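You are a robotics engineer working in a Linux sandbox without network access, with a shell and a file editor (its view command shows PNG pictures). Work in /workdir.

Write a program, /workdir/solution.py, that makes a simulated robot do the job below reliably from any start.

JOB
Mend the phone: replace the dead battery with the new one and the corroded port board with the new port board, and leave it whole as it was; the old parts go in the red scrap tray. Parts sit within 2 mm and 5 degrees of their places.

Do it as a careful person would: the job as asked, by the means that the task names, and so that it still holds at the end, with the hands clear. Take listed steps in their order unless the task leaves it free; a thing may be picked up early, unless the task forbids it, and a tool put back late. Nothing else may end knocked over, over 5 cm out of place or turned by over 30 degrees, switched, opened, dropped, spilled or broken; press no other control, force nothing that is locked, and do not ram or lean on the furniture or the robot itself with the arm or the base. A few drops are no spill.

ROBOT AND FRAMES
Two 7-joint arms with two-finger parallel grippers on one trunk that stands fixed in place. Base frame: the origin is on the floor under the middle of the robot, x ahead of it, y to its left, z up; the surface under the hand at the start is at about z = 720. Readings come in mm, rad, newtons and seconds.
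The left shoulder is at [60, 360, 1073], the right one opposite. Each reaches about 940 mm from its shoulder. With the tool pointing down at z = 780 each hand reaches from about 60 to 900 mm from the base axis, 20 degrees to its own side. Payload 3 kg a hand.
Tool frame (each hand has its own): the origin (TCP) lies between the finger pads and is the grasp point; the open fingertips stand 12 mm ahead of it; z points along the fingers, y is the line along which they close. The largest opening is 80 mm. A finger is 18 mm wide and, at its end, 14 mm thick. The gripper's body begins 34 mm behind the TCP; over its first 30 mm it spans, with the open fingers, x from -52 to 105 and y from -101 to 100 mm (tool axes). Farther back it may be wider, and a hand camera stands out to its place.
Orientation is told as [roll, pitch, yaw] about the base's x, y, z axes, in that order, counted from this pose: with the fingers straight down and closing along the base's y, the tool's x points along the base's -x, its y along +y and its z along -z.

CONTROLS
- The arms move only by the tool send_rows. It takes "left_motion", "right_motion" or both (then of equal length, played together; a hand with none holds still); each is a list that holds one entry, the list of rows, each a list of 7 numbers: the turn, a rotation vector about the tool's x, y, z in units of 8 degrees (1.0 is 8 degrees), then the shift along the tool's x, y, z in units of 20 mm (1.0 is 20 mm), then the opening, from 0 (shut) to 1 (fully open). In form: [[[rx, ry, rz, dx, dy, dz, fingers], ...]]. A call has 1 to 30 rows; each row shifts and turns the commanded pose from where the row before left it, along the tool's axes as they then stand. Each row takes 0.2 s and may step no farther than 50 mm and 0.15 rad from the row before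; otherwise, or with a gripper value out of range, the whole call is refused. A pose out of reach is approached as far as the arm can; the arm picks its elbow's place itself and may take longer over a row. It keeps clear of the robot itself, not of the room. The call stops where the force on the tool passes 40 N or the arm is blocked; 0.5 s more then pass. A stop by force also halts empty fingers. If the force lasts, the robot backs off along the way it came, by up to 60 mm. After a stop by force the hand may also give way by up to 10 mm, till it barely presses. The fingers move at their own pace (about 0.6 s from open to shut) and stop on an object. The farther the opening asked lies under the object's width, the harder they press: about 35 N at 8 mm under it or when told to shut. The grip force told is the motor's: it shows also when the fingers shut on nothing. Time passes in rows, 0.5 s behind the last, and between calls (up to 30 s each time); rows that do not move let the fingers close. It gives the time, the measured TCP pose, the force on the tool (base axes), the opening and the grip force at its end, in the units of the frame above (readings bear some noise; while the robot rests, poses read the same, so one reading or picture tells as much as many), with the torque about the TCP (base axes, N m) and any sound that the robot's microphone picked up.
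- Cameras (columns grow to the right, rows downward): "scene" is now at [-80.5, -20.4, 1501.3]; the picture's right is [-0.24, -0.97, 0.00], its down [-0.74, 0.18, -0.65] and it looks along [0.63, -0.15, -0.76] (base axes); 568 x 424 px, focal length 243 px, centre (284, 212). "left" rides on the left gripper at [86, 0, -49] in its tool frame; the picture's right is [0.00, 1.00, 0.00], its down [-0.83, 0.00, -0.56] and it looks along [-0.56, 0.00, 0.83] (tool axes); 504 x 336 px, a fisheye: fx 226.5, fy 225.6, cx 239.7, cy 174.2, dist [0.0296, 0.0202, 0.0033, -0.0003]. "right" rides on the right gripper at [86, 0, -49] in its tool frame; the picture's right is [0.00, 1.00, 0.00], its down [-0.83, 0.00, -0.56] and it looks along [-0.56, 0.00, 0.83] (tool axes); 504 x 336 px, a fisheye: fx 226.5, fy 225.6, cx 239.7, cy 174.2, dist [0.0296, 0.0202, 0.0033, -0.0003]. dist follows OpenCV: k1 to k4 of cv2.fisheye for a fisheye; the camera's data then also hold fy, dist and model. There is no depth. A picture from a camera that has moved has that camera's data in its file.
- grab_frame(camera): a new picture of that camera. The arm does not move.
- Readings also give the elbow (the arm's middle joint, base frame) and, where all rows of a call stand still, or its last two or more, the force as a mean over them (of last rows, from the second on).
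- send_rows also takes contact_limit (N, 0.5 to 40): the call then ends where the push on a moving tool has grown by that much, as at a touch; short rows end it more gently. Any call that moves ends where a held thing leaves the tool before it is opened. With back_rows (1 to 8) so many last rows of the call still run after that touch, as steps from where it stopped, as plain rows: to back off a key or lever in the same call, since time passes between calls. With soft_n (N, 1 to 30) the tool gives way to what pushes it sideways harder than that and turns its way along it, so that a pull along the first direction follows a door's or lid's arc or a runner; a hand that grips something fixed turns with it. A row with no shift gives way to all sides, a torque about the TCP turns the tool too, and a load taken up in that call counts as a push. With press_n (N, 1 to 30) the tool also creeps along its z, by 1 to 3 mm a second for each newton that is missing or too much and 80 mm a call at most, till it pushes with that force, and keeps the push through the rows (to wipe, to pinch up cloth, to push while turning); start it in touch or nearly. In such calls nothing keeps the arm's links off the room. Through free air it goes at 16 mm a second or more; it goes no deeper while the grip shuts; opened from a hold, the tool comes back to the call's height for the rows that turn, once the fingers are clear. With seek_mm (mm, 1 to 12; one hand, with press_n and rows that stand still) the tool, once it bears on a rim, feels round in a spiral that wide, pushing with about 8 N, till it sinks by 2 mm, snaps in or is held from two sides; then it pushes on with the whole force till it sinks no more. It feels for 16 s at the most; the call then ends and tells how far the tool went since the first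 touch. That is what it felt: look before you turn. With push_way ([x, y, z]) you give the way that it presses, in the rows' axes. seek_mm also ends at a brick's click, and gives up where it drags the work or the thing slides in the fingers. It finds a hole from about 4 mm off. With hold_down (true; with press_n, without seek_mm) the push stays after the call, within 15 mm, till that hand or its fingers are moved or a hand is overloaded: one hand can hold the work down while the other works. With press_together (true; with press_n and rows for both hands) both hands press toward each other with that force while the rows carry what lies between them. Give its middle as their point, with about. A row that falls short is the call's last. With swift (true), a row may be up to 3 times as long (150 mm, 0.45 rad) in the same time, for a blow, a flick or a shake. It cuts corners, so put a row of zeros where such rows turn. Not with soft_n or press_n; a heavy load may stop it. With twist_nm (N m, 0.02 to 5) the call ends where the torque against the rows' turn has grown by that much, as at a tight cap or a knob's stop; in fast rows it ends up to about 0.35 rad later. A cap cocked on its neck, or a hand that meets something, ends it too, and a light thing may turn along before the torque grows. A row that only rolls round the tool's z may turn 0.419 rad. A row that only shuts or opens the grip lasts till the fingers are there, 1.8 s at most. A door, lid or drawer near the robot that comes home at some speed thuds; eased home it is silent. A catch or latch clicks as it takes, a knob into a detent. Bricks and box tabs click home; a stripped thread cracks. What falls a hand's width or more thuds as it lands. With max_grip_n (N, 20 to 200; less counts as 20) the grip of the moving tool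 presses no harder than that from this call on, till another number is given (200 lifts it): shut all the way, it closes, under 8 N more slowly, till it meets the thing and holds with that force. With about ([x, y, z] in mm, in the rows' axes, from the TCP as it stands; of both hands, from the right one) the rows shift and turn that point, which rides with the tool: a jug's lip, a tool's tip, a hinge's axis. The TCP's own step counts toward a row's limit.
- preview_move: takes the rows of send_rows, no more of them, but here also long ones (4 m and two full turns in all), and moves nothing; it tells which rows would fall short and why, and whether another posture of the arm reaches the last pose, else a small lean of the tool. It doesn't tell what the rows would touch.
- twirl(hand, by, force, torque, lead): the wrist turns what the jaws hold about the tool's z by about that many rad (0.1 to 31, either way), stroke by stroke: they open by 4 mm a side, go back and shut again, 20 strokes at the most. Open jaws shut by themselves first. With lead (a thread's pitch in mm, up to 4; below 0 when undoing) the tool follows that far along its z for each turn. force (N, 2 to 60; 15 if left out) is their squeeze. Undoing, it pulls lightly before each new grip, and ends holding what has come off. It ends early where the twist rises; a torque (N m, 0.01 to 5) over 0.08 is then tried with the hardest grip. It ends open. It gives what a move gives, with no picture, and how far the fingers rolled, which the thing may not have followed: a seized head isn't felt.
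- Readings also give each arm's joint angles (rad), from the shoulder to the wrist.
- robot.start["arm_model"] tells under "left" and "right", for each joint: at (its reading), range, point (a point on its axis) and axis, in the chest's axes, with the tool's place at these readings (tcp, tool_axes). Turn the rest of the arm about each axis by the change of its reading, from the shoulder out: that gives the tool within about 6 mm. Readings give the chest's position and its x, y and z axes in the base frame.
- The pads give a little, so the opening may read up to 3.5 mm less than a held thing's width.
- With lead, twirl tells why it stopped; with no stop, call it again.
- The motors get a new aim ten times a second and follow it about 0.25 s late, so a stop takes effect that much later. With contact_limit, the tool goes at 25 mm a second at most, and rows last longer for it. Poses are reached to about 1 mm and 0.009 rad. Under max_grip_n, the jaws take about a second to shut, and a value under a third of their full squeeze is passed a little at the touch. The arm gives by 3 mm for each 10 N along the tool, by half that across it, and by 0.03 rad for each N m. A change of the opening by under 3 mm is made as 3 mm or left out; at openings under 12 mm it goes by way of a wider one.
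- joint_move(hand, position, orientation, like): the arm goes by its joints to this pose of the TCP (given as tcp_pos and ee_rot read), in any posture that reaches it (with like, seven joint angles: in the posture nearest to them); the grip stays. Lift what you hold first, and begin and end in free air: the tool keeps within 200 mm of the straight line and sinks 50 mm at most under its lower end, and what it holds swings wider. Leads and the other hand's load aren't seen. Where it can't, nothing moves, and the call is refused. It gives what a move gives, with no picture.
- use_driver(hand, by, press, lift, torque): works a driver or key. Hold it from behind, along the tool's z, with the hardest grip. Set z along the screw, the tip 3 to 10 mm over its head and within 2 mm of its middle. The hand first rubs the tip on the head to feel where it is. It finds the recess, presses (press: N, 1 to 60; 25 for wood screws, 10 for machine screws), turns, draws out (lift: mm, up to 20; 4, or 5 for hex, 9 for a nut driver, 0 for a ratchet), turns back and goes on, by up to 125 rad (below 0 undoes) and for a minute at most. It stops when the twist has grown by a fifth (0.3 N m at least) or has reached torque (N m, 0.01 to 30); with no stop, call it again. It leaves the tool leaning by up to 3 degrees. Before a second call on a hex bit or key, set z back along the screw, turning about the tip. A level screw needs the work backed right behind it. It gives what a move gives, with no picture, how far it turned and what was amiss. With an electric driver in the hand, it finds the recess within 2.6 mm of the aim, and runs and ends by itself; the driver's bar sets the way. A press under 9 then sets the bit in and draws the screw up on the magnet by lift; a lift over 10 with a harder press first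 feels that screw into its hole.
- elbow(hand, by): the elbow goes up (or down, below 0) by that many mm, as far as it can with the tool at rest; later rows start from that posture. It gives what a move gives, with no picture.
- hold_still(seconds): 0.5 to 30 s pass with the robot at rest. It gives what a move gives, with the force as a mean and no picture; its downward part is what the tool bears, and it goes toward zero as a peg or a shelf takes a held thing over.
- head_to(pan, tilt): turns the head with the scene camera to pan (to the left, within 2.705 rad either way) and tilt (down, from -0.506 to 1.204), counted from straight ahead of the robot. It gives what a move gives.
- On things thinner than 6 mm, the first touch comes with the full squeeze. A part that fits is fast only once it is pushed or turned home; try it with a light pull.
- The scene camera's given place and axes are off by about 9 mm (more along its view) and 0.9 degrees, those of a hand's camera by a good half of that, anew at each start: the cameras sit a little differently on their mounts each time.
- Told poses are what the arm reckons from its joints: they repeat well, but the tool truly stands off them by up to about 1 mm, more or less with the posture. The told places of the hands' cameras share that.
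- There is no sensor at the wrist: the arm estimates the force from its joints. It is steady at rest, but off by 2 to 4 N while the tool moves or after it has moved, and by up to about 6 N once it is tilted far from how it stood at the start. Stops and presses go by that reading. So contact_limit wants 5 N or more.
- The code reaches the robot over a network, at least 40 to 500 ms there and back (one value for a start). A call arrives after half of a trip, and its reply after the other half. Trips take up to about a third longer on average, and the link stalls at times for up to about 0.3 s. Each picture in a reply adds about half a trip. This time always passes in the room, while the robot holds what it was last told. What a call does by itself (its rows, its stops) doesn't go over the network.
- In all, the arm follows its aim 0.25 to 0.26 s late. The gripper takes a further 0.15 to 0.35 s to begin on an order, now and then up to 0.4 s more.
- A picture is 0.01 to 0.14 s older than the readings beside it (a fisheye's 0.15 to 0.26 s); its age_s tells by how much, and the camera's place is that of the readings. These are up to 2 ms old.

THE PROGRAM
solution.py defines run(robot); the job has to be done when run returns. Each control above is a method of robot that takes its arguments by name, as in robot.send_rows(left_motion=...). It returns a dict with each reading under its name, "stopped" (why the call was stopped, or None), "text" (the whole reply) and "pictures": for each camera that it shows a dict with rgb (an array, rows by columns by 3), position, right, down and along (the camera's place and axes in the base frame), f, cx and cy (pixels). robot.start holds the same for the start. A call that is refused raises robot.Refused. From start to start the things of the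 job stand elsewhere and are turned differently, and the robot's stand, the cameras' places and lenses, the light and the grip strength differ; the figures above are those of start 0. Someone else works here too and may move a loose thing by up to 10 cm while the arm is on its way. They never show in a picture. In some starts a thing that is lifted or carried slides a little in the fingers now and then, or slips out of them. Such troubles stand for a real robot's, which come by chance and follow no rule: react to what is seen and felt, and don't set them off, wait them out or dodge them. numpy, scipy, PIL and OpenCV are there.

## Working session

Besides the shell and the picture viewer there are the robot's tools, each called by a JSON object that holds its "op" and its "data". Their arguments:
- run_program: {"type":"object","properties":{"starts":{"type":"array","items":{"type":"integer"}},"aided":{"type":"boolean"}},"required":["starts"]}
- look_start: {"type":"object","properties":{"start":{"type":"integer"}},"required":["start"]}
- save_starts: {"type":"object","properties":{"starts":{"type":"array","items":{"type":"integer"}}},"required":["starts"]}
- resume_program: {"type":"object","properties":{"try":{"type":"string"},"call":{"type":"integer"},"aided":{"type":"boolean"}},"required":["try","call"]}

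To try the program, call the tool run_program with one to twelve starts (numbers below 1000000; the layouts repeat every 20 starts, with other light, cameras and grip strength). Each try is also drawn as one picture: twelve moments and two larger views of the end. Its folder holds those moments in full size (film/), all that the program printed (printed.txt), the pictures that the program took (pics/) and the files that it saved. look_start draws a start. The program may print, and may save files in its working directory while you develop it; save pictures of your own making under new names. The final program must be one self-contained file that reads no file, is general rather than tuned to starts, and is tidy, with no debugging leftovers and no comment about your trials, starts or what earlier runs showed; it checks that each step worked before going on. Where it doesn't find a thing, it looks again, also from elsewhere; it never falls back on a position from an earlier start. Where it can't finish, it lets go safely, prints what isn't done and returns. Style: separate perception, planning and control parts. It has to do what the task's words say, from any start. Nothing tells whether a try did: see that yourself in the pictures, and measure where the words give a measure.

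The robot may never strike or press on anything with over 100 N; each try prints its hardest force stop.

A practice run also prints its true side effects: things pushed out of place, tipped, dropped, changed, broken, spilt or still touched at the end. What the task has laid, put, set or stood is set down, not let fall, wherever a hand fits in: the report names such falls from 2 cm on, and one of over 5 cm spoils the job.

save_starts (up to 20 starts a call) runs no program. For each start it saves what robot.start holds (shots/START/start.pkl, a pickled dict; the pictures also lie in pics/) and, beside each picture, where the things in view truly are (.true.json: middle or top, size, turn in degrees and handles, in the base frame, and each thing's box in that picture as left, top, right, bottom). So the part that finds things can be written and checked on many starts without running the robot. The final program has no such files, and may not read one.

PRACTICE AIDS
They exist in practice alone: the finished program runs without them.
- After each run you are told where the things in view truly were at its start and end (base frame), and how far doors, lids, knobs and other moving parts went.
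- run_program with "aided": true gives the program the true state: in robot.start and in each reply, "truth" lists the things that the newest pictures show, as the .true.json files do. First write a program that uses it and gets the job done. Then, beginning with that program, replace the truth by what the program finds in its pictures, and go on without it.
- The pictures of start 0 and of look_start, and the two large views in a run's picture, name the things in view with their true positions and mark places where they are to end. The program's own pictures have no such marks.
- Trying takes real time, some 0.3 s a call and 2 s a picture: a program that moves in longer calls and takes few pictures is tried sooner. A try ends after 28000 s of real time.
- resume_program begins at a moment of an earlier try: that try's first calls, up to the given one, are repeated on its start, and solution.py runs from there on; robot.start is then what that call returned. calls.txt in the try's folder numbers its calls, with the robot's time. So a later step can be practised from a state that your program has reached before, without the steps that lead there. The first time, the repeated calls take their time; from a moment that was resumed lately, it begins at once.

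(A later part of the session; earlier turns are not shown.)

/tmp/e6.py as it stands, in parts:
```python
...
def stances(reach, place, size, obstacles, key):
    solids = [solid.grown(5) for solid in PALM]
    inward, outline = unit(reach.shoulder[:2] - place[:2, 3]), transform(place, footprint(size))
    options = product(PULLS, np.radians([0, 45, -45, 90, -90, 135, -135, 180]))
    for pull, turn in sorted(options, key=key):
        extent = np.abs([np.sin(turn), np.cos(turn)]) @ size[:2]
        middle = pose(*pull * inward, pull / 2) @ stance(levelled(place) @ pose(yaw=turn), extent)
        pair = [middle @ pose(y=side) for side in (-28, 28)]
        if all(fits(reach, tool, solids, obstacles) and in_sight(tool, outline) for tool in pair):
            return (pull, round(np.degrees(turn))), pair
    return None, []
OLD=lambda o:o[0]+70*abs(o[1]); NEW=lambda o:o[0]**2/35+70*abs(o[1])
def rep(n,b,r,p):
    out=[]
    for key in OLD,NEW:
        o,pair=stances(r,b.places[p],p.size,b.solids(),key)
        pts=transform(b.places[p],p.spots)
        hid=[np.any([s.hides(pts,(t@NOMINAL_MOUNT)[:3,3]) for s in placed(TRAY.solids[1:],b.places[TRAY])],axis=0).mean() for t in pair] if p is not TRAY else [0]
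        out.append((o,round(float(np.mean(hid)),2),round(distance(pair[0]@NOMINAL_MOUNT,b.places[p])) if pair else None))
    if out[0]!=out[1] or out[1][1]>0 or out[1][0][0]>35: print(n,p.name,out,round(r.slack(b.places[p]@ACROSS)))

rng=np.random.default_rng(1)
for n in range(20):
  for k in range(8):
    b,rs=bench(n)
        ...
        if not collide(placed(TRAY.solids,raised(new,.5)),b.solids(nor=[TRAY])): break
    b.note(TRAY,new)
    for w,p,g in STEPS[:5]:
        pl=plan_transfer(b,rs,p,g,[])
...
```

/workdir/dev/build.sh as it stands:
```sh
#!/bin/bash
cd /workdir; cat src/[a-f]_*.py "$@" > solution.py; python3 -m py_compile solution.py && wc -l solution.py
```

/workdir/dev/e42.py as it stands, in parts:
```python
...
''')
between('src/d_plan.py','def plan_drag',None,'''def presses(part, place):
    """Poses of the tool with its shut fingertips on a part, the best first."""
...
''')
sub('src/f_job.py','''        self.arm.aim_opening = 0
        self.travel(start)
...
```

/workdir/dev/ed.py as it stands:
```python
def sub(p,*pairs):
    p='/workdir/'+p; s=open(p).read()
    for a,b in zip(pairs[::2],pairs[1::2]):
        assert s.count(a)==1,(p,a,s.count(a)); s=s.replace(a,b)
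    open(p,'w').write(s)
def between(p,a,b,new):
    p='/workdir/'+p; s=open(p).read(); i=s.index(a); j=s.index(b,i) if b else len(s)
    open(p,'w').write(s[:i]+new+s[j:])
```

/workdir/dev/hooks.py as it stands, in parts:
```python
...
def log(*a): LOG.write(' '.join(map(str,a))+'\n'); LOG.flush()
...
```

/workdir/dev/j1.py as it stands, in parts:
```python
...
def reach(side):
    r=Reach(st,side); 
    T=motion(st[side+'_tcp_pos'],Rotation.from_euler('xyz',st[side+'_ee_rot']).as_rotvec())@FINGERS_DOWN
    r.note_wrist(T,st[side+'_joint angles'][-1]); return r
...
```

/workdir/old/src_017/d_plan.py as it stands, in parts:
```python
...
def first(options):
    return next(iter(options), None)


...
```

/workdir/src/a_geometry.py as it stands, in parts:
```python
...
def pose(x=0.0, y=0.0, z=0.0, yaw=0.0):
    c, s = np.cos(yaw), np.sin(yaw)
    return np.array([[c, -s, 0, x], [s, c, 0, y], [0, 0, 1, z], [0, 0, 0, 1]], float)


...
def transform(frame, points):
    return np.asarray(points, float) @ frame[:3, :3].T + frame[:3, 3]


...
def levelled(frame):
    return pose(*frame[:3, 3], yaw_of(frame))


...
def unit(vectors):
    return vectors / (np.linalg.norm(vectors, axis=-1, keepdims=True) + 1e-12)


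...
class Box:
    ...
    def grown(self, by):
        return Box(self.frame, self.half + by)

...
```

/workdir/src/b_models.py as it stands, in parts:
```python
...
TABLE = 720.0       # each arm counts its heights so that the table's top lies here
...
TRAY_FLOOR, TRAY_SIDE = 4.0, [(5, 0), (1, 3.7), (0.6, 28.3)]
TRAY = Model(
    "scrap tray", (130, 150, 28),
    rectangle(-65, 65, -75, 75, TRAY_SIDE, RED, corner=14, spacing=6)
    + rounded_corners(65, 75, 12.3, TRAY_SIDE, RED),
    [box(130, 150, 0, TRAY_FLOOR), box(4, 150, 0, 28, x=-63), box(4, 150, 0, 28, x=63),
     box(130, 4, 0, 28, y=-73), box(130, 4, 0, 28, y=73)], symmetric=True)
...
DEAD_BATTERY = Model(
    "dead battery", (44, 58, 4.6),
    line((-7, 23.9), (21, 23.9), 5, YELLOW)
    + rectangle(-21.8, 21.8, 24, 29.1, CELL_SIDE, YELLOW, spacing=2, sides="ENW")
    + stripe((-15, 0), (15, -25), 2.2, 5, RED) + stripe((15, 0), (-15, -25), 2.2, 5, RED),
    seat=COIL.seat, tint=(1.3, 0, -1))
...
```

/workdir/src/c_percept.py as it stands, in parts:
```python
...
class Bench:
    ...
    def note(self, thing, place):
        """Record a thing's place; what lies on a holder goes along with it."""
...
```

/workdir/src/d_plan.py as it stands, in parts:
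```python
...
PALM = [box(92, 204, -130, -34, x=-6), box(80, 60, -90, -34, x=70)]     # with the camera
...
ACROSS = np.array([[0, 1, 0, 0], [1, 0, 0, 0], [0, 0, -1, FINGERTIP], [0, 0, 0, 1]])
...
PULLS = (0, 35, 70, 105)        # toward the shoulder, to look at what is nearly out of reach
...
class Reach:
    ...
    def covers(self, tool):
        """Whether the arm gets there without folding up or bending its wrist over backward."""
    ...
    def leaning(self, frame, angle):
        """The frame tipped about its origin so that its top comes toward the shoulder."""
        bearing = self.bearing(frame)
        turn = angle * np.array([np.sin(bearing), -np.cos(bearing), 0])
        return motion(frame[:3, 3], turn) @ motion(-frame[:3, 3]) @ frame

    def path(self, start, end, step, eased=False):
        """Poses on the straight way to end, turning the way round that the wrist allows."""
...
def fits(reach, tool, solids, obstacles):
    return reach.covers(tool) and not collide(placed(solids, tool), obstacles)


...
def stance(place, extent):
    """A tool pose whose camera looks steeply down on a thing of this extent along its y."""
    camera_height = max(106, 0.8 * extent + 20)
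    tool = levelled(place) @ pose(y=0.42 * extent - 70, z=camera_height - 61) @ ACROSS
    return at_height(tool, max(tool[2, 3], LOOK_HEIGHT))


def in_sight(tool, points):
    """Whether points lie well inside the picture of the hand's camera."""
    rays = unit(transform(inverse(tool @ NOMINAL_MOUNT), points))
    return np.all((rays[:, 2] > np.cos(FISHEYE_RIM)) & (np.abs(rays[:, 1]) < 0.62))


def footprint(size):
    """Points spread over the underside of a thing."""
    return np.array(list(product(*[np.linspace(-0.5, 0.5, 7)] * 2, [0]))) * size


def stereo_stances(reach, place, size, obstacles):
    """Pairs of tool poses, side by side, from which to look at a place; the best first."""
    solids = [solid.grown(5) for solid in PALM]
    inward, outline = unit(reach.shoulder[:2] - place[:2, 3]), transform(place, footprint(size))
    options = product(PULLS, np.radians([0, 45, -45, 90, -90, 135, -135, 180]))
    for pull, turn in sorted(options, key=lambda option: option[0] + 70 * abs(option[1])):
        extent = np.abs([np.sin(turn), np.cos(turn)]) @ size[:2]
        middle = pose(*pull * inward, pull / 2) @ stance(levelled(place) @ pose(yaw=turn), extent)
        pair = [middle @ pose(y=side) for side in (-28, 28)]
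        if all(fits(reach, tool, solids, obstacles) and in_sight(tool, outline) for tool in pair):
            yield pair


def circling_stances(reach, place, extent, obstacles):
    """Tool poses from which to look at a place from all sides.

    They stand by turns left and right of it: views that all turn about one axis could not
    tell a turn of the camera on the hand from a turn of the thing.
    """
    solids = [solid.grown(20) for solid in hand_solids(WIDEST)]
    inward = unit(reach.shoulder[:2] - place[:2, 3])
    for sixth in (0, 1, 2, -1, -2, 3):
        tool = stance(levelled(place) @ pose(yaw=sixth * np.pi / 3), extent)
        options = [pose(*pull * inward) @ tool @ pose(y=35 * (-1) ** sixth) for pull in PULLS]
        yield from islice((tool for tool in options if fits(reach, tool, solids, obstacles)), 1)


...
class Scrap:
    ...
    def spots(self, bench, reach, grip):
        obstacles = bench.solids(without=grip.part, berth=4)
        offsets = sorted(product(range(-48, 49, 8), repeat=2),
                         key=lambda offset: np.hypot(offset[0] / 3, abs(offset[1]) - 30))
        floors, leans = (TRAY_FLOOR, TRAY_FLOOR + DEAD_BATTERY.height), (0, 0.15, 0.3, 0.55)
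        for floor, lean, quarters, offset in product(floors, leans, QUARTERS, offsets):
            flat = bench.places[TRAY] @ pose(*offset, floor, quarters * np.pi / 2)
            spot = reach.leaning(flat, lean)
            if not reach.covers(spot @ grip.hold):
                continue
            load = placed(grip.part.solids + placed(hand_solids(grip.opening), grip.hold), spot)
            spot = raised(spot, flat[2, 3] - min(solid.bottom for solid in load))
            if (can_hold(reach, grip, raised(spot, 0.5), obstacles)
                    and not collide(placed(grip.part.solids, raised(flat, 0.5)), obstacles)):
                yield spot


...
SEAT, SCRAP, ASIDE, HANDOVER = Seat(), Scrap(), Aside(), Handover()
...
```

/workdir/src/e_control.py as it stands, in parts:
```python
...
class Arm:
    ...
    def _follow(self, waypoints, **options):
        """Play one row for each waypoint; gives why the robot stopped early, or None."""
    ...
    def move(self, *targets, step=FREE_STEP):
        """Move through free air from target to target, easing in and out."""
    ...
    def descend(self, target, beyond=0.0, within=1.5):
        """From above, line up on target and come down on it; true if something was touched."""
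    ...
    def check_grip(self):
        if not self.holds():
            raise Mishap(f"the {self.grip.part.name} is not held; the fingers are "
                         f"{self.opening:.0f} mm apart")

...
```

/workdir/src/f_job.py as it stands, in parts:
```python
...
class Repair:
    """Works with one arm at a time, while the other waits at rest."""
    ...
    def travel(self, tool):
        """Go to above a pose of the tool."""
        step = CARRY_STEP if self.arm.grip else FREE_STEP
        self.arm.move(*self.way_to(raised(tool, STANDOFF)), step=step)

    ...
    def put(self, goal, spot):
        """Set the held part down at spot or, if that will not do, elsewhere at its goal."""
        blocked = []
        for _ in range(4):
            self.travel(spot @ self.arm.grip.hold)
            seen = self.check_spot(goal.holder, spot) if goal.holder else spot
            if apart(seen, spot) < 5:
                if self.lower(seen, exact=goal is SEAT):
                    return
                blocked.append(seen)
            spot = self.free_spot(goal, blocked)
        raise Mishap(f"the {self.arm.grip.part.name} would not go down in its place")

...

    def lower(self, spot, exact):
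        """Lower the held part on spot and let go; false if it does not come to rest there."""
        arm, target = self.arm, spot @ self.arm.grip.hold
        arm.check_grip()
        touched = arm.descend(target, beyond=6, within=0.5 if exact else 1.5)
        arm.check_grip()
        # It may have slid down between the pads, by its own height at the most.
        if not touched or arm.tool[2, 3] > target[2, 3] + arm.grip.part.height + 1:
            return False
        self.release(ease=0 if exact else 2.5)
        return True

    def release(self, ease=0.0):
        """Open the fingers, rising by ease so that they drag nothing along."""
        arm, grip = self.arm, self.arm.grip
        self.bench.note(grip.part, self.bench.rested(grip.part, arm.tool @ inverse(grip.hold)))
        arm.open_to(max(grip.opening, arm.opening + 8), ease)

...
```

```bash
cd /workdir/dev; python3 - <<'E'
from ed import *
between('src/d_plan.py','def stereo_stances','def circling_stances','''def stereo_stances(reach, place, size, obstacles):
    """Pairs of tool poses, side by side, from which to look at a place; the best first.

    The hand rather turns than stands far off, from where a rim may hide what lies behind it.
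    """
    solids = [solid.grown(5) for solid in PALM]
    inward, outline = unit(reach.shoulder[:2] - place[:2, 3]), transform(place, footprint(size))
    options = product(PULLS, np.radians([0, 45, -45, 90, -90, 135, -135, 180]))
    for pull, turn in sorted(options, key=lambda option: (option[0] / 50) ** 2 + abs(option[1])):
        extent = np.abs([np.sin(turn), np.cos(turn)]) @ size[:2]
        middle = pose(*pull * inward, pull / 2) @ stance(levelled(place) @ pose(yaw=turn), extent)
        pair = [reach.leaning(middle @ pose(y=side), pull / 200) for side in (-28, 28)]
        if all(fits(reach, tool, solids, obstacles) and in_sight(tool, outline) for tool in pair):
            yield pair


''')
s=open('/tmp/e6.py').read()
s=s.replace("pair = [middle @ pose(y=side) for side in (-28, 28)]","pair = [reach.leaning(middle @ pose(y=side),(key is NEW)*pull/200) for side in (-28, 28)]").replace("NEW=lambda o:o[0]**2/35+70*abs(o[1])","NEW=lambda o:(o[0]/50)**2+abs(o[1])")
s=s.replace("if out[0]!=out[1] or out[1][1]>0 or out[1][0][0]>35:","if not out[0][0] or out[0][0][0]>35 or out[1][1]>0 or out[1][0][0]>35:").replace("for n in range(20):\n  for","for n in (0,5,7,8,10,14):\n  for").replace("    b.note(TRAY,new)\n","    b.note(TRAY,new); rep(n,b,rs[0],TRAY)\n")
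open('/tmp/e6.py','w').write(s)
E
time python3 - < /tmp/e6.py 2>&1 | grep -v Warn; head -40 moved.py
```

```text
  return _methods._mean(a, axis=axis, dtype=dtype,
  ret = ret.dtype.type(ret / rcount)
-- 0 [ 805. -143.] 4
0 scrap tray [((70, 0), 0.0, 205), ((35, 0), 0.0, 178)] -22
0 corroded port board [((70, 0), 0.0, 154), ((35, 45), 0.0, 131)] -28
0 scrap tray [((105, 0), 0.0, 231), ((35, -45), 0.0, 227)] -70
0 dead battery [((70, 90), 0.0, 172), ((35, 0), 0.0, 139)] -53
0 corroded port board [((105, 0), 0.0, 182), ((35, 45), 0.0, 132)] -66
0 dead battery [((70, 0), 0.0, 164), ((35, 0), 0.0, 132)] 2
0 corroded port board [((70, 0), 0.0, 153), ((35, 0), 0.0, 125)] -15
0 scrap tray [((105, 0), 0.0, 230), ((35, -45), 0.0, 227)] -59
0 dead battery [((105, 0), 0.0, 186), ((35, 45), 0.0, 134)] -52
-- 5 [ 855. -143.] -43
5 scrap tray [((70, 0), 0.0, 197), ((35, 0), 0.0, 176)] -44
5 corroded port board [((70, 0), 0.0, 150), ((35, 0), 0.0, 126)] -44
5 scrap tray [((70, 0), 0.0, 202), ((35, 0), 0.0, 178)] -32
5 dead battery [((70, 0), 0.0, 156), ((35, 0), 0.0, 131)] -25
5 scrap tray [((105, -45), 0.0, 301), ((70, 0), 0.0, 201)] -95
5 dead battery [(None, nan, None), ((35, 0), 0.0, 139)] -79
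5 corroded port board [((105, -90), 0.0, 186), ((35, 0), 0.0, 139)] -71
5 scrap tray [((105, -45), 0.0, 294), ((70, 0), 0.0, 199)] -106
5 dead battery [((105, 90), 0.02, 210), ((35, 0), 0.0, 141)] -80
5 corroded port board [((105, 90), 0.0, 208), ((35, 0), 0.0, 141)] -82
5 scrap tray [((70, 0), 0.0, 198), ((35, 0), 0.0, 176)] -19
5 scrap tray [((105, -45), 0.0, 299), ((70, 0), 0.0, 200)] -108
5 dead battery [((105, 90), 0.02, 207), ((35, 0), 0.0, 140)] -79
5 corroded port board [((105, 90), 0.0, 207), ((35, 0), 0.0, 141)] -82
5 scrap tray [((70, 0), 0.0, 198), ((35, 0), 0.0, 177)] -43
5 corroded port board [((70, 0), 0.0, 150), ((35, 0), 0.0, 126)] -41
-- 7 [843. 255.] -10
7 scrap tray [((70, 90), 0.0, 205), ((35, 0), 0.0, 179)] -17
7 scrap tray [((70, 90), 0.0, 203), ((35, 0), 0.0, 178)] -25
7 scrap tray [((70, 90), 0.0, 205), ((35, 0), 0.0, 179)] -46
7 corroded port board [((70, 0), 0.0, 176), ((35, 0), 0.0, 143)] -30
7 scrap tray [((105, 90), 0.0, 241), ((35, 0), 0.0, 180)] -64
7 corroded port board [((105, 0), 0.0, 212), ((35, -45), 0.0, 147)] -45
-- 8 [ 805. -143.] 4
8 scrap tray [((70, 0), 0.0, 209), ((35, 0), 0.0, 179)] -23
8 corroded port board [((105, 0), 0.0, 187), ((35, 45), 0.0, 130)] -36
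8 scrap tray [((70, 0), 0.0, 206), ((35, 0), 0.0, 179)] -21
8 corroded port board [((70, 0), 0.0, 153), ((35, 0), 0.0, 125)] -7
8 scrap tray [((105, 0), 0.0, 236), ((35, -45), 0.0, 228)] -54
8 dead battery [((70, 0), 0.0, 155), ((35, 0), 0.0, 130)] -27
8 dead battery [((70, 0), 0.0, 165), ((35, 0), 0.0, 132)] 2
8 scrap tray [((70, 0), 0.0, 209), ((35, 0), 0.0, 179)] -19
8 scrap tray [((70, 0), 0.0, 200), ((35, 0), 0.0, 177)] -21
8 corroded port board [((70, 0), 0.0, 151), ((35, 0), 0.0, 125)] -17
-- 10 [ 855. -243.] -23
10 scrap tray [((70, 0), 0.0, 205), ((35, 0), 0.0, 178)] -40
10 corroded port board [((70, 0), 0.0, 152), ((35, 0), 0.0, 125)] -20
10 scrap tray [((105, -45), 0.0, 291), ((70, 0), 0.0, 198)] -96
10 dead battery [((105, 90), 0.0, 211), ((35, -45), 0.0, 135)] -79
10 corroded port board [((105, 90), 0.0, 210), ((35, -45), 0.0, 133)] -78
10 scrap tray [((105, 0), 0.0, 231), ((35, -45), 0.0, 227)] -60
10 dead battery [((105, 0), 0.0, 207), ((35, 0), 0.0, 148)] -52
10 scrap tray [((70, 0), 0.0, 196), ((35, 0), 0.0, 176)] -29
10 dead battery [((70, 0), 0.0, 154), ((35, 0), 0.0, 130)] -28
-- 14 [ 805. -143.] 4
14 scrap tray [((70, 0), 0.0, 210), ((35, 0), 0.0, 180)] -20
14 corroded port board [((105, 0), 0.0, 188), ((35, 45), 0.0, 130)] -35
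14 scrap tray [((105, 0), 0.0, 230), ((35, -45), 0.0, 227)] -54
14 scrap tray [((70, 0), 0.0, 198), ((35, 0), 0.0, 177)] -21

# ---- practice only: pretend that things were moved, by shifting the belief
_adv=Repair.advance; _did=set()
def _adv2(s,part,goal):
    if _rng2[0] is None: _rng2[0]=np.random.default_rng(int(s.robot.start['pictures']['scene']['rgb'].sum())+1)
    rng=_rng2[0]; b=s.bench
    if (part,goal) not in _did:
        _did.add((part,goal)); things=[]
        if goal is SCRAP: things=[TRAY]
        elif part in (NEW_BOARD,NEW_BATTERY): things=[MAT if rng.random()<.6 else part]
        elif goal is SEAT: things=[part]
        if rng.random()<.2: things=[PHONE]
        for th in things:
            for _ in range(50):
                a=rng.uniform(0,6.3); d=rng.uniform(30,100); new=pose(d*np.cos(a),d*np.sin(a))@b.places[th]@pose(yaw=rng.uniform(-.3,.3))
                others=[x for t,p in b.places.items() if t is not th and not (th in HOLDERS and t in b.lying_on(th)) for x in placed(t.solids,p)]
                if not collide(placed(th.solids,raised(new,.5)),others):
                    log('   FAKE',th.name,round(d)); b.note(th,new); break
    return _adv(s,part,goal)
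_rng2=[None]; Repair.advance=_adv2
real	2m55.317s
user	2m47.142s
sys	0m0.228s
```

```bash
cd /workdir; cat > dev/fartray.py <<'E'

# ---- practice only: push the tray outward
_adv=Repair.advance; _pushed=[]
def _adv3(s,part,goal):
    if not _pushed and part is DEAD_BATTERY:
        _pushed.append(1); b=s.bench; a=s.arm; T=b.places[TRAY]
        if not (T[0,3]>840 and T[1,3]<-230):
            out=unit(T[:2,3]-a.reach.shoulder[:2])
            d,h=max([(T[:2,0],65),(-T[:2,0],65),(T[:2,1],75),(-T[:2,1],75)],key=lambda o:o[0]@out)
            for q in (1,-1):
                st=a.reach.leaning(pose(*(T[:2,3]-d*(h+25)),TABLE+14,np.arctan2(d[1],d[0])+q*np.pi/2)@ACROSS,.3)
                if a.reach.covers(pose(*d*65)@st): break
            a.aim_opening=30; s.travel(st); a.move(st,step=8)
            r=a._follow(a.reach.path(a.aim,pose(*d*65)@st,4),contact_limit=10); a.move(st,step=10); log('   PUSHED',r)
    return _adv(s,part,goal)
Repair.advance=_adv3
E
dev/build.sh dev/hooks.py dev/fartray.py; cat dev/lg.sh dev/sum.sh
```

```text
1843 solution.py
#!/bin/bash
# lg.sh run from to
awk -v a=$2 -v b=$3 '/^[0-9]+ /{n=$1} n>=a && n<=b' /workdir/runs/$1/log.txt | sed 's/  */ /g; s/vs guess/g/; s/\[ /[/g' | cut -c1-140
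#!/bin/bash
# troubles of a batch
for f in /workdir/runs/$1_*/log.txt; do awk -v f=$(basename $(dirname $f)) '/^[0-9]+ /{n=$1} /truth/{t=$0} /STOP/&&!/left the tool/{print substr(f,10),n,substr($0,index($0,"STOP"),90)} /DRAG|CRASH|## Stopped|## Search/{print substr(f,10),n,$0} /## Trying/&&!/dropped/{print substr(f,10), n, substr($0,18,78), "|", t} /DROP/{d++} END{print substr(f,10),"END",n,"drops",d+0}' $f; done | sed 's/  */ /g; s/truth//; s/the right hand was stopped in row//' | cut -c1-135
```

{"op": "run_program", "data": {"starts": [610,645,640,647], "aided": true}}

```text
start 610: the program ran to its end; ended at 601 s after 356 calls; force stops 0; side effects: none; picture: runs/043_start610/film.png
truly, at the start (base frame, mm): new port board middle [459.0, -149.0, 732.0], turned -175.0 degrees; new battery middle [479.0, -232.0, 732.0], turned -160.0 degrees; back cover middle [660.0, -118.0, 759.0], turned -180.0 degrees; red scrap tray top [855.0, -243.0, 724.0], turned -180.0 degrees; new parts mat middle [471.0, -198.0, 725.0], turned -166.0 degrees; leaflet middle [723.0, -439.0, 853.0], turned 180.0 degrees; clamped phone middle [660.0, -127.0, 740.0], turned -180.0 degrees
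truly, at the end (base frame, mm): new port board middle [660.0, -69.0, 757.0], turned 180.0 degrees; new battery middle [659.0, -112.0, 758.0], turned -180.0 degrees; back cover middle [660.0, -118.0, 759.0], turned -180.0 degrees; dead battery middle [830.0, -242.0, 726.0], turned 91.0 degrees; red scrap tray top [854.0, -243.0, 724.0], turned -180.0 degrees; new parts mat middle [471.0, -198.0, 725.0], turned -166.0 degrees

start 645: the program ran to its end; ended at 1108 s after 627 calls; force stops 0; side effects: ph scrap was pushed out of place; picture: runs/043_start645/film.png
truly, at the start (base frame, mm): new port board middle [507.0, -133.0, 732.0], turned 142.0 degrees; new battery middle [465.0, -207.0, 732.0], turned 157.0 degrees; back cover middle [660.0, -18.0, 759.0], turned -180.0 degrees; red scrap tray top [855.0, -143.0, 724.0], turned -180.0 degrees; leaflet middle [764.0, -398.0, 853.0], turned 180.0 degrees; new parts mat middle [482.0, -177.0, 725.0], turned 151.0 degrees; clamped phone middle [660.0, -27.0, 740.0], turned -180.0 degrees
truly, at the end (base frame, mm): new port board middle [660.0, 31.0, 757.0], turned -180.0 degrees; new battery middle [660.0, -12.0, 758.0], turned 180.0 degrees; back cover middle [660.0, -18.0, 759.0], turned -180.0 degrees; dead battery middle [889.0, -138.0, 726.0], turned 86.0 degrees; red scrap tray top [907.0, -142.0, 724.0], turned -179.0 degrees; new parts mat middle [482.0, -177.0, 725.0], turned 151.0 degrees

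start 640: the program ran to its end; ended at 627 s after 361 calls; force stops 0; side effects: none; picture: runs/043_start640/film.png
truly, at the start (base frame, mm): new port board middle [411.0, -92.0, 732.0], turned -160.0 degrees; new battery middle [452.0, -167.0, 732.0], turned -145.0 degrees; back cover middle [610.0, -18.0, 759.0], turned -180.0 degrees; red scrap tray top [805.0, -143.0, 724.0], turned -180.0 degrees; leaflet middle [648.0, -401.0, 853.0], turned -180.0 degrees; new parts mat middle [435.0, -136.0, 725.0], turned -151.0 degrees; clamped phone middle [610.0, -27.0, 740.0], turned -180.0 degrees
truly, at the end (base frame, mm): new port board middle [610.0, 31.0, 757.0], turned 180.0 degrees; new battery middle [610.0, -12.0, 758.0], turned 180.0 degrees; back cover middle [610.0, -18.0, 759.0], turned 180.0 degrees; dead battery middle [860.0, -173.0, 726.0], turned 1.0 degrees; red scrap tray top [850.0, -142.0, 724.0], turned -179.0 degrees; leaflet middle [648.0, -401.0, 853.0], turned -180.0 degrees

start 647: the program ran to its end; ended at 692 s after 393 calls; force stops 0; side effects: ph scrap was pushed out of place; picture: runs/043_start647/film.png
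truly, at the start (base frame, mm): new port board middle [698.0, -151.0, 732.0], turned -85.0 degrees; new battery middle [780.0, -130.0, 732.0], turned -70.0 degrees; back cover middle [718.0, 60.0, 759.0], turned -90.0 degrees; red scrap tray top [843.0, 255.0, 724.0], turned -90.0 degrees; new parts mat middle [746.0, -138.0, 725.0], turned -76.0 degrees; camera bezel middle [633.0, 460.0, 731.0], turned -78.0 degrees; clamped phone middle [727.0, 60.0, 740.0], turned -90.0 degrees; camera module middle [698.0, 459.0, 734.0], turned 105.0 degrees; red scrap tray middle [843.0, 255.0, 734.0], turned -90.0 degrees; dual sim holder middle [757.0, 458.0, 731.0], turned 87.0 degrees; camera bezel middle [638.0, 552.0, 731.0], turned -108.0 degrees
truly, at the end (base frame, mm): back cover middle [718.0, 60.0, 759.0], turned -90.0 degrees; dead battery middle [853.0, 256.0, 726.0], turned -15.0 degrees; corroded port board middle [882.0, 238.0, 728.0], turned 63.0 degrees; red scrap tray top [895.0, 255.0, 724.0], turned -90.0 degrees
```

```bash
cd /workdir; dev/sum.sh 043; for s in 610 645 640 647; do echo == $s; cat runs/043_start$s/printed.txt; grep -E "PUSHED|SPOT [0-9]+ (scrap|dead|corr)|PLAN (dead|corr)" runs/043_start$s/log.txt | sed 's/  */ /g; s/vs guess/g/; s/\[ /[/g' | cut -c1-125; done
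```

```text
610 END 356 drops 0
640 END 361 drops 0
645 136 there is no room to put the dead battery down. |  dead battery [ 892. -150. 742. 93. 29.]
645 155  21 (right hand): the held thing left the too |  dead battery [757. -51. 722. 119. 0.]
645 186 there is no room to put the dead battery down. |  dead battery [ 892. -149. 739. 92. 23.]
645 217 there is no room to put the dead battery down. |  dead battery [ 892. -150. 742. 93. 29.]
645 237  5 (right hand): the held thing left the tool |  dead battery [ 797. -101. 722. 95. 0.]
645 268 there is no room to put the dead battery down. |  dead battery [ 892. -150. 743. 93. 30.]
645 296 there is no room to put the dead battery down. |  dead battery [ 893. -149. 742. 93. 30.]
645 327 there is no room to put the dead battery down. |  dead battery [ 892. -148. 732. 93. 9.]
645 335 ## Searching for the dead battery.
645 377 there is no room to put the corroded port board down. |  corroded port board [ 891. -134. 744. 93. 29.]
645 428  8 (right hand): the held thing left the tool |  new port board [ 546. -101. 722. 150. 0.]
645 END 627 drops 0
647 128 the left hand was stopped in row 13 (left hand): the held thing left the tool; |  dead battery [834. 259. 744. -38. 32.]
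647 154 the left hand was stopped in row 8 (left hand): the held thing left the tool; |  corroded port board [882. 238. 728. 63. 11.]
647 END 393 drops 0
== 610
 SPOT 39 scrap tray 0.94 [854.9 -243.2 720. 0. 0. -0.2] g [7.5 -6.2 0. -0.4] 0.0s
 SPOT 112 dead battery 0.96 [659.3 -112. 755.5 0. 0. 180. ] g [0.2 -0.4 -0. -0. ] seat [0.2 -0.1 0. 0. 0. 0.1] 0.2s
 PLAN dead battery Scrap [0. 0. 0.9 0. 0. 0. ] 5 3 [830.9 -243.1 724. 0. 0. 89.8] 0.2s
 SPOT 130 dead battery 0.86 [830.2 -243. 724. 0. 0. 90.3] g [-0.3 1.3 0. 0.3] 0.2s
 SPOT 136 corroded port board 0.87 [658.8 -69. 755.5 0. 0. -179.8] g [0.8 -0.1 -0. 0.3] seat [0.6 -0.3 0. 0. 0. 0.1] 0.2s
 PLAN corroded port board Scrap [0. 0. 0.9 0. 0. 0. ] 5 3 [855.1 -203.2 734.5 -3.5 16.8 179.3] 0.8s
 SPOT 155 corroded port board 0.94 [853.5 -200.1 724. 0. 0. 178.3] g [0.9 -2.8 0. -1.2] 0.2s
 SPOT 348 dead battery 0.81 [829.4 -243. 724. 0. 0. 90.8] g [0.4 -0.4 0. -0.1] 0.2s
 SPOT 354 corroded port board 0.91 [853.2 -200.1 724. 0. 0. 178.4] g [0.3 0. 0. 0. ] 0.2s
== 645
 SPOT 39 scrap tray 0.99 [854.9 -142.5 720. 0. 0. 0. ] g [1.2 3.6 0. 0.2] 0.0s
 PUSHED None
 SPOT 116 dead battery 1.00 [659.9 -12.2 755.5 0. 0. -179.8] g [0.1 -0.2 0. 0.1] seat [0. -0. 0. 0. 0. 0.2] 0.2s
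 PLAN dead battery Scrap [0. 0. 0.9 0. 0. 0. ] 5 3 [830.9 -126.5 729.1 -8.2 -2.5 90.2] 0.5s
 SPOT 148 dead battery 0.98 [456.4 42.1 720. 0. 0. -179.8] g [-0.1 0.5 0. 0. ] 0.1s
 PLAN dead battery Scrap [0. 0. 0.9 0. 0. 0. ] 0.0 10 [883.8 -118.1 743.6 -30.6 -8. 93. ] 0.5s
 SPOT 162 dead battery 0.81 [756.2 -52. 720. 0. 0. 118.9] g [-1. -20.6 -15.3 -3.2] 1.3s
 SPOT 168 dead battery 0.81 [756.4 -51.8 720. 0. 0. 118.9] g [0.1 -0.3 0. -0. ] 0.1s
 PLAN dead battery Scrap [0. 0. 0.9 0. 0. 0. ] 0.0 10 [883.8 -118.1 743.6 -30.6 -8. 93. ] 0.4s
 SPOT 198 dead battery 0.98 [454.5 41.1 720. 0. 0. -179.9] g [-0. 0.3 0. 0.1] 0.1s
 PLAN dead battery Scrap [0. 0. 0.9 0. 0. 0. ] 0.0 10 [883.8 -118.1 743.6 -30.6 -8. 93. ] 0.3s
 SPOT 225 dead battery 0.81 [796.4 -101.5 720. 0. 0. 95.8] g [-15.6 -19.6 0. -20.2] 1.4s
 SPOT 231 dead battery 0.81 [796.5 -101.2 720. 0. 0. 95.3] g [0.3 -0.1 0. -0.5] 0.2s
 PLAN dead battery Scrap [0. 12.8 0.9 0. 0. 0. ] 0.0 10 [891.8 -118. 750. -30.6 -8. 93. ] 0.6s
 SPOT 250 dead battery 0.81 [796. -101. 720. 0. 0. 95.7] g [-0. 0.3 0. 0.4] 0.2s
 PLAN dead battery Scrap [0. 0. 0.9 0. 0. 0. ] 0.0 10 [883.8 -118.1 743.6 -30.6 -8. 93. ] 0.6s
 SPOT 277 dead battery 0.94 [457.4 42. 720. 0. 0. 178.9] g [-2.3 -0.4 0. -1. ] 0.2s
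 PLAN dead battery Scrap [0. 0. 0.9 0. 0. 0. ] 0.0 10 [883.8 -118.1 743.6 -30.6 -8. 93. ] 0.4s
 SPOT 308 dead battery 0.98 [455.7 41.9 720. 0. 0. -180. ] g [0.3 0.4 0. 0.1] 0.1s
 PLAN dead battery Scrap [0. 0. 0.9 0. 0. 0. ] 0.0 10 [883.8 -118.1 743.6 -30.6 -8. 93. ] 0.5s
 SPOT 335 dead battery 0.80 [888.5 -138.9 724. 0. 0. 85.8] g [11. 3.5 0. -6.9] 3.3s
 SPOT 338 dead battery 0.51 [890.2 -139.2 724. 0. 0. 86.3] g [10.6 1.9 0. -6.5] 2.3s
 SPOT 344 dead battery 0.78 [888.3 -139.6 724. 0. 0. 86. ] g [-0.6 1.9 0. -0.3] 4.0s
 SPOT 350 corroded port board 0.91 [659.4 31. 755.5 0. 0. 179.9] g [-0.1 0.1 0. -0.1] seat [0.4 -0.5 0. 0. 0. -0.1] 0.2s
 PLAN corroded port board Scrap [0. 0. 0.9 0. 0. 0. ] 5 3 [868.3 -150.4 732.9 -16.7 -4. 91.4] 1.2s
 SPOT 389 corroded port board 0.90 [455.5 17.1 720. 0. 0. -179.9] g [0.5 0.1 0. 0.3] 0.1s
 PLAN corroded port board Scrap [0. 0. 0.9 0. 0. 0. ] 0.0 10 [868.3 -150.4 733.2 -16.7 -4. 91.4] 1.0s
 SPOT 409 corroded port board 0.86 [867.9 -150.2 728.6 0. 0. 91.2] g [-0.1 0.9 0. -0.5] 0.2s
 SPOT 619 dead battery 0.74 [888.1 -139. 724. 0. 0. 86. ] g [0.6 0.3 0. -0. ] 2.9s
 SPOT 625 corroded port board 0.87 [867.8 -150.1 728.6 0. 0. 91.1] g [0.1 0. 0. -0.1] 0.1s
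== 640
 SPOT 39 scrap tray 0.94 [804.4 -142.4 720. 0. 0. -0. ] g [2.6 -2.2 0. 0.8] 0.0s
 PUSHED None
 SPOT 116 dead battery 0.98 [609.8 -11.7 755.5 0. 0. 180. ] g [0.1 -0.4 0. -0. ] seat [0.1 -0.1 0. 0. 0. 0.1] 0.2s
 PLAN dead battery Scrap [0. 0. 0.9 0. 0. 0. ] 5 3 [804.4 -174.4 724. 0. 0. 180. ] 0.0s
 SPOT 143 dead battery 0.99 [859.5 -172.8 724. 0. 0. 0.6] g [-4.6 0.3 0. 0.4] 0.1s
 SPOT 150 corroded port board 0.92 [609.3 31.5 755.5 0. 0. -179.8] g [0.7 -0.2 0. 0.3] seat [0.3 -0.3 0. 0. 0. 0.2] 0.2s
 PLAN corroded port board Scrap [0. 0. 0.9 0. 0. 0. ] 5 3 [810.1 -158.6 724. 0. 0. 91.2] 0.1s
 SPOT 168 corroded port board 0.85 [810.1 -159. 724. 0. 0. 90.5] g [0.2 0.5 0. -0.4] 0.2s
 SPOT 352 dead battery 0.94 [859.6 -173. 724. 0. 0. 0.5] g [0. -0.2 0. -0.1] 0.2s
 SPOT 359 corroded port board 0.87 [810. -158.9 724. 0. 0. 90.5] g [0.2 0.5 -0. -0.1] 0.2s
== 647
 SPOT 40 scrap tray 1.00 [842.8 253.4 720. 0. 0. -90.1] g [8.5 -10.3 0. 1. ] 0.4s
 PUSHED None
 SPOT 118 dead battery 0.98 [711.3 59.2 755.5 0. 0. -90.2] g [-0.3 -0.4 0. 0.1] seat [-0.1 -0. 0. 0. 0. 0.1] 0.2s
 PLAN dead battery Scrap [0. 0. 0.9 0. 0. 0. ] 5 3 [810.8 253.5 724. 0. 0. -90.1] 0.0s
 SPOT 135 dead battery 0.98 [852. 255.2 724. 0. 0. -14.8] g [23.6 5.4 0. 9.4] 1.5s
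 SPOT 141 dead battery 0.99 [852. 255.2 724. 0. 0. -14.7] g [-0. -0.1 0. 0.1] 0.3s
 SPOT 147 corroded port board 0.91 [668.2 59. 755.5 0. 0. -89.8] g [0.3 -0.1 0. 0.5] seat [0.1 -0.5 0. 0. 0. 0.4] 0.2s
 PLAN corroded port board Scrap [0. 0. 0.9 0. 0. 0. ] 5 3 [894.4 254.1 743. -31.3 3.7 88.8] 1.7s
 SPOT 161 corroded port board 0.82 [881.2 237.1 726. 11.9 2.5 62.6] g [-8. 2.3 2. -18.8] 1.8s
 SPOT 385 dead battery 0.98 [852.1 255.1 724. 0. 0. -14.8] g [0.1 -0. 0. -0.1] 0.5s
 SPOT 391 corroded port board 0.86 [881.1 237.2 726.2 11.5 2.1 62.5] g [0. 0.2 0.1 0. ] 0.1s
```

```bash
cd /workdir; dev/lg.sh 043_start645 122 137; echo; dev/lg.sh 043_start645 178 187;  echo; dev/lg.sh 043_start645 316 328; echo; dev/lg.sh 043_start645 358 378; echo; dev/lg.sh 043_start645 397 404
```

```text
122 t230 r n22 [829.5 -127.1 779.3] [2.5 -8.2 -0.1] o43.0 g18 F[0.8 -0.4 1.5] 
 truth dead battery [831. -126. 768. 90. 8.]
123 t231 r n1 [829.4 -127. 779.2] [2.5 -8.2 -0.1] o43.0 g19 F[0.8 -0.4 1.4] 
124 pic right
 NOTE scrap tray [53.2 0.8 0.8]
 track []
125 t234 r n7 [877.6 -120.2 780.5] [9.2 -30.1 -1.8] o43.0 g19 F[-0.2 1.2 1.6] 
 truth dead battery [883. -118. 771. 93. 31.]
126 t235 r n1 [877.6 -120.1 780.7] [9.2 -30. -1.8] o43.0 g20 F[-0.2 1.3 1.6] 
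127 pic right
 track []
128 t237 r n7 [877.9 -120. 762.6] [9.2 -30.1 -1.8] o43.0 g18 F[-0.3 0.5 2.1] CL 
 truth dead battery [883. -118. 753. 93. 31.]
129 t238 r n2 [877.9 -119.9 762.9] [9.2 -30.1 -1.8] o43.0 g18 F[-0.2 0.4 1.9] 
130 t243 r n23 [878.5 -120. 751.9] [9. -30.1 -1.7] o43.0 g19 F[0.4 0.9 6. ] CL 
 truth dead battery [884. -118. 742. 93. 29.]
131 t246 r n6 [885.8 -152. 770.7] [7.9 -30.5 -1.2] o43.0 g19 F[-1.2 -0.7 0.5] 
 truth dead battery [891. -150. 761. 93. 29.]
132 t246 r n1 [885.9 -151.8 770.8] [7.9 -30.5 -1.2] o43.0 g19 F[-1.3 -0.7 0.6] 
133 pic right
 track []
134 t248 r n3 [886.2 -151.9 762.4] [7.9 -30.5 -1.1] o43.0 g19 F[0.2 -1.9 0.6] CL 
 truth dead battery [891. -150. 753. 93. 29.]
135 t249 r n2 [886.2 -151.9 762.4] [7.9 -30.5 -1.1] o43.0 g18 F[0.2 -2. 0.5] 
136 t254 r n22 [886.4 -152. 751.6] [7.8 -30.5 -1.1] o43.0 g18 F[-0.7 0. 4.6] CL 
 truth dead battery [892. -150. 742. 93. 29.]
## Trying again: there is no room to put the dead battery down.
137 t264 r n30 [465.9 37.7 787.5] [0.4 -0.9 87.8] o43.0 g19 F[1.2 -0.4 0. ] 
 truth dead battery [466. 38. 776. 178. 1.]

178 t333 r n6 [876.5 -120.5 761.8] [9.4 -30.1 -1.6] o43.0 g20 F[-1. 0.4 0.1] CL 
 truth dead battery [884. -118. 751. 93. 31.]
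179 t334 r n2 [876.5 -120.5 762. ] [9.4 -30.1 -1.6] o43.0 g20 F[-0.9 0.5 -0.1] 
180 t339 r n22 [877.1 -120. 750.6] [9.3 -30.1 -1.6] o43.0 g20 F[0. 1.5 3.5] CL 
 truth dead battery [884. -117. 740. 93. 23.]
181 t342 r n6 [885.2 -151.5 770.4] [7.8 -30.6 -1.3] o43.0 g20 F[-1.3 0.6 1. ] 
 truth dead battery [892. -149. 760. 92. 23.]
182 t342 r n1 [885.2 -151.4 770.5] [7.8 -30.6 -1.3] o43.0 g19 F[-1.3 0.5 1. ] 
183 pic right
 track []
184 t344 r n3 [885.1 -151.3 763.1] [7.8 -30.6 -1.3] o43.0 g20 F[-1.6 0.5 2.5] CL 
 truth dead battery [892. -149. 752. 92. 23.]
185 t345 r n2 [885.1 -151.3 763.2] [7.8 -30.6 -1.3] o43.0 g20 F[-1.7 0.4 2.4] 
186 t350 r n23 [885.1 -151.4 750.3] [7.7 -30.6 -1.2] o43.0 g20 F[0. 0.8 4.3] CL 
 truth dead battery [892. -149. 739. 92. 23.]
## Trying again: there is no room to put the dead battery down.
187 t360 r n30 [465.7 36.5 786.8] [0.4 -0.8 88. ] o43.0 g20 F[0.4 1.8 0.3] 
 truth dead battery [466. 37. 774. 178. 7.]

316 t614 r n4 [877.3 -119.6 792.9] [9.4 -30.2 -1.6] o43.0 g20 F[-2.5 0.7 2.4] 
 truth dead battery [883. -117. 781. 93. 31.]
317 t615 r n1 [877.4 -119.6 793.1] [9.4 -30.2 -1.6] o43.0 g20 F[-2.5 0.8 2.2] 
318 pic right
 track []
319 t618 r n11 [877.6 -119.2 762.4] [9.4 -30.2 -1.6] o43.0 g19 F[-1.1 0.6 3.6] CL 
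 truth dead battery [884. -117. 750. 93. 31.]
320 t619 r n2 [877.6 -119.3 762.6] [9.4 -30.2 -1.6] o43.0 g20 F[-1.1 0.5 3.5] 
321 t624 r n23 [877.1 -119.3 748.4] [9.4 -30.2 -1.6] o42.8 g20 F[-0.2 1.4 2.9] CL 
 truth dead battery [883. -116. 732. 93. 9.]
322 t627 r n6 [886. -151.3 770.7] [8. -30.6 -1.3] o42.8 g19 F[-1.6 0.6 2.2] 
 truth dead battery [890. -148. 751. 93. 33.]
323 t628 r n1 [886.1 -151.4 770.9] [8.1 -30.6 -1.3] o42.8 g20 F[-1.6 0.6 2.3] 
324 pic right
 track []
325 t629 r n3 [886.1 -151.4 763.1] [8. -30.6 -1.3] o42.8 g20 F[-2.1 0.3 2.4] CL 
 truth dead battery [890. -148. 743. 93. 32.]
326 t630 r n2 [886. -151.4 763. ] [8. -30.6 -1.3] o42.8 g19 F[-2.1 0.3 2.3] 
327 t635 r n23 [885.8 -151.3 749.2] [8. -30.6 -1.3] o42.8 g19 F[-2. 0.2 3.1] CL 
 truth dead battery [892. -148. 732. 93. 9.]
## Trying again: there is no room to put the dead battery down.
328 t639 r n30 [885.7 -151.3 783. ] [8.1 -30.9 -1.4] o37.2 g0 F[-1.4 2. 1.8] STOP stopped in row 3 (right hand): the held thing left the too
 truth dead battery [889. -138. 726. 86. 0.]

358 t693 r n1 [864.1 -151.3 771.1] [4. -16.7 0.4] o43.0 g18 F[-1. 1.3 3.6] 
359 pic right
 track []
360 t695 r n7 [864.2 -151.3 752.4] [4. -16.7 0.4] o43.0 g18 F[-1.3 2.8 3.3] CL 
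 truth corroded port board [867. -150. 741. 92. 17.]
361 t696 r n2 [864.2 -151.3 752.7] [4. -16.7 0.4] o43.0 g18 F[-1.3 2.7 3.2] 
362 t701 r n22 [864.9 -151.2 743.6] [3.9 -16.8 0.4] o43.0 g18 F[-0.4 2.1 7.3] CL 
 truth corroded port board [868. -150. 733. 92. 15.]
363 t705 r n7 [893.6 -168. 770. ] [7.3 -30.5 -1.2] o43.0 g18 F[0.3 1.6 1.4] 
 truth corroded port board [899. -166. 760. 92. 29.]
364 t706 r n1 [893.6 -167.8 770.4] [7.3 -30.5 -1.2] o43.0 g18 F[0.1 1.7 1.4] 
365 pic right
 track []
366 t707 r n2 [894. -167.5 766.8] [7.3 -30.5 -1.2] o43.0 g18 F[0. 1.5 2. ] 
 truth corroded port board [899. -166. 757. 92. 29.]
367 t712 r n22 [894.1 -167.9 753.7] [7.3 -30.5 -1.2] o43.0 g19 F[-0.3 0.4 1.7] CL 
 truth corroded port board [900. -166. 744. 92. 29.]
368 t716 r n7 [876.9 -112. 770.6] [9.4 -30. -1.5] o43.0 g18 F[-1. 1.3 1.5] 
 truth corroded port board [882. -110. 761. 93. 29.]
369 t717 r n1 [876.8 -112.1 770.4] [9.4 -30. -1.4] o43.0 g18 F[-1. 1.4 1.6] 
370 pic right
 track []
371 t718 r n2 [877. -112.2 767.1] [9.4 -30.1 -1.5] o43.0 g20 F[-1.6 1.7 2.6] 
 truth corroded port board [883. -110. 757. 93. 29.]
372 t723 r n22 [877.2 -112.3 753.9] [9.4 -30. -1.5] o43.0 g19 F[0.2 2.5 2.7] CL 
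 truth corroded port board [883. -110. 744. 93. 29.]
373 t727 r n5 [885.5 -135.9 770.7] [8.8 -30.1 -1.6] o43.0 g19 F[-1.7 1.6 3.6] 
 truth corroded port board [891. -134. 761. 93. 29.]
374 t727 r n1 [885.5 -135.7 770.8] [8.8 -30.2 -1.6] o43.0 g19 F[-1.9 1.6 3.5] 
375 pic right
 track []
376 t728 r n2 [885.6 -135.9 766.7] [8.8 -30.1 -1.6] o43.0 g18 F[-2.3 1.4 4.4] 
 truth corroded port board [891. -134. 757. 93. 29.]
377 t734 r n22 [885.4 -136.2 754.3] [8.8 -30.1 -1.6] o43.0 g18 F[-0.9 1.2 2.2] CL 
 truth corroded port board [891. -134. 744. 93. 29.]
## Trying again: there is no room to put the corroded port board down.
378 t742 r n30 [456.9 16.4 782.6] [-0.1 0.1 89.7] o43.0 g18 F[2. 1.2 1.9] 
 truth corroded port board [457. 16. 771. 180. 2.]

397 t779 r n2 [863.8 -151. 778.8] [4.2 -16.6 0.6] o43.0 g19 F[-0.2 1. 1.5] 
398 t780 r n1 [863.9 -151. 779. ] [4.2 -16.6 0.6] o43.0 g18 F[-0.2 0.9 1.5] 
399 pic right
 track []
400 t783 r n9 [864.1 -151.1 751.8] [4.2 -16.6 0.6] o43.0 g18 F[-0.7 1.9 1.2] CL 
 truth corroded port board [868. -150. 741. 92. 17.]
401 t784 r n2 [864.2 -151. 752. ] [4.2 -16.6 0.6] o43.0 g18 F[-0.7 2. 1.1] 
402 t789 r n22 [864.8 -151. 743.7] [4.2 -16.6 0.6] o43.0 g18 F[-1.6 2.4 2.3] CL touch
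 truth corroded port board [868. -150. 733. 92. 15.]
403 t790 r n3 [864.7 -151.5 745.9] [4.2 -16.6 0.1] o52.1 g0 F[-1.5 2.1 1.5] 
 truth corroded port board [868. -150. 730. 92. 0.]
404 t792 r n6 [864.3 -193.9 821.3] [3.7 -19.6 1. ] o52.1 g0 F[-0.8 0.4 2. ] 
```

```bash
cd /workdir/dev; python3 - <<'E'
from ed import *
between('src/f_job.py','    def lower(self','    def release(self','''    def lower(self, goal, spot):
        """Lower the held part on spot and let go; false if it does not come to rest there."""
        arm, target = self.arm, spot @ self.arm.grip.hold
        arm.check_grip()
        touched = arm.descend(target, beyond=6, within=0.5 if goal is SEAT else 1.5)
        arm.check_grip()
        # In the tray it may come down on a corner and give way too softly to be felt.
        borne = touched or goal is SCRAP
        # It may have slid down between the pads, by its own height at the most.
        if not borne or arm.tool[2, 3] > target[2, 3] + arm.grip.part.height + 1:
            return False
        self.release(ease=0 if goal is SEAT else 2.5)
        return True

''')
sub('src/f_job.py','self.lower(seen, exact=goal is SEAT)','self.lower(goal, seen)')
sub('src/d_plan.py','''        floors, leans = (TRAY_FLOOR, TRAY_FLOOR + DEAD_BATTERY.height), (0, 0.15, 0.3, 0.55)
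''','''        floors, leans = (TRAY_FLOOR, TRAY_FLOOR + DEAD_BATTERY.height), (0, 0.15, 0.3, 0.43, 0.55)
''')
E
cd ..; grep -n "lower(" src/*.py dev/{stress,slides,flip,crowd}.py; dev/build.sh dev/hooks.py dev/fartray.py
```

```text
src/f_job.py:284:                if self.lower(goal, seen):
src/f_job.py:304:    def lower(self, goal, spot):
1845 solution.py
```

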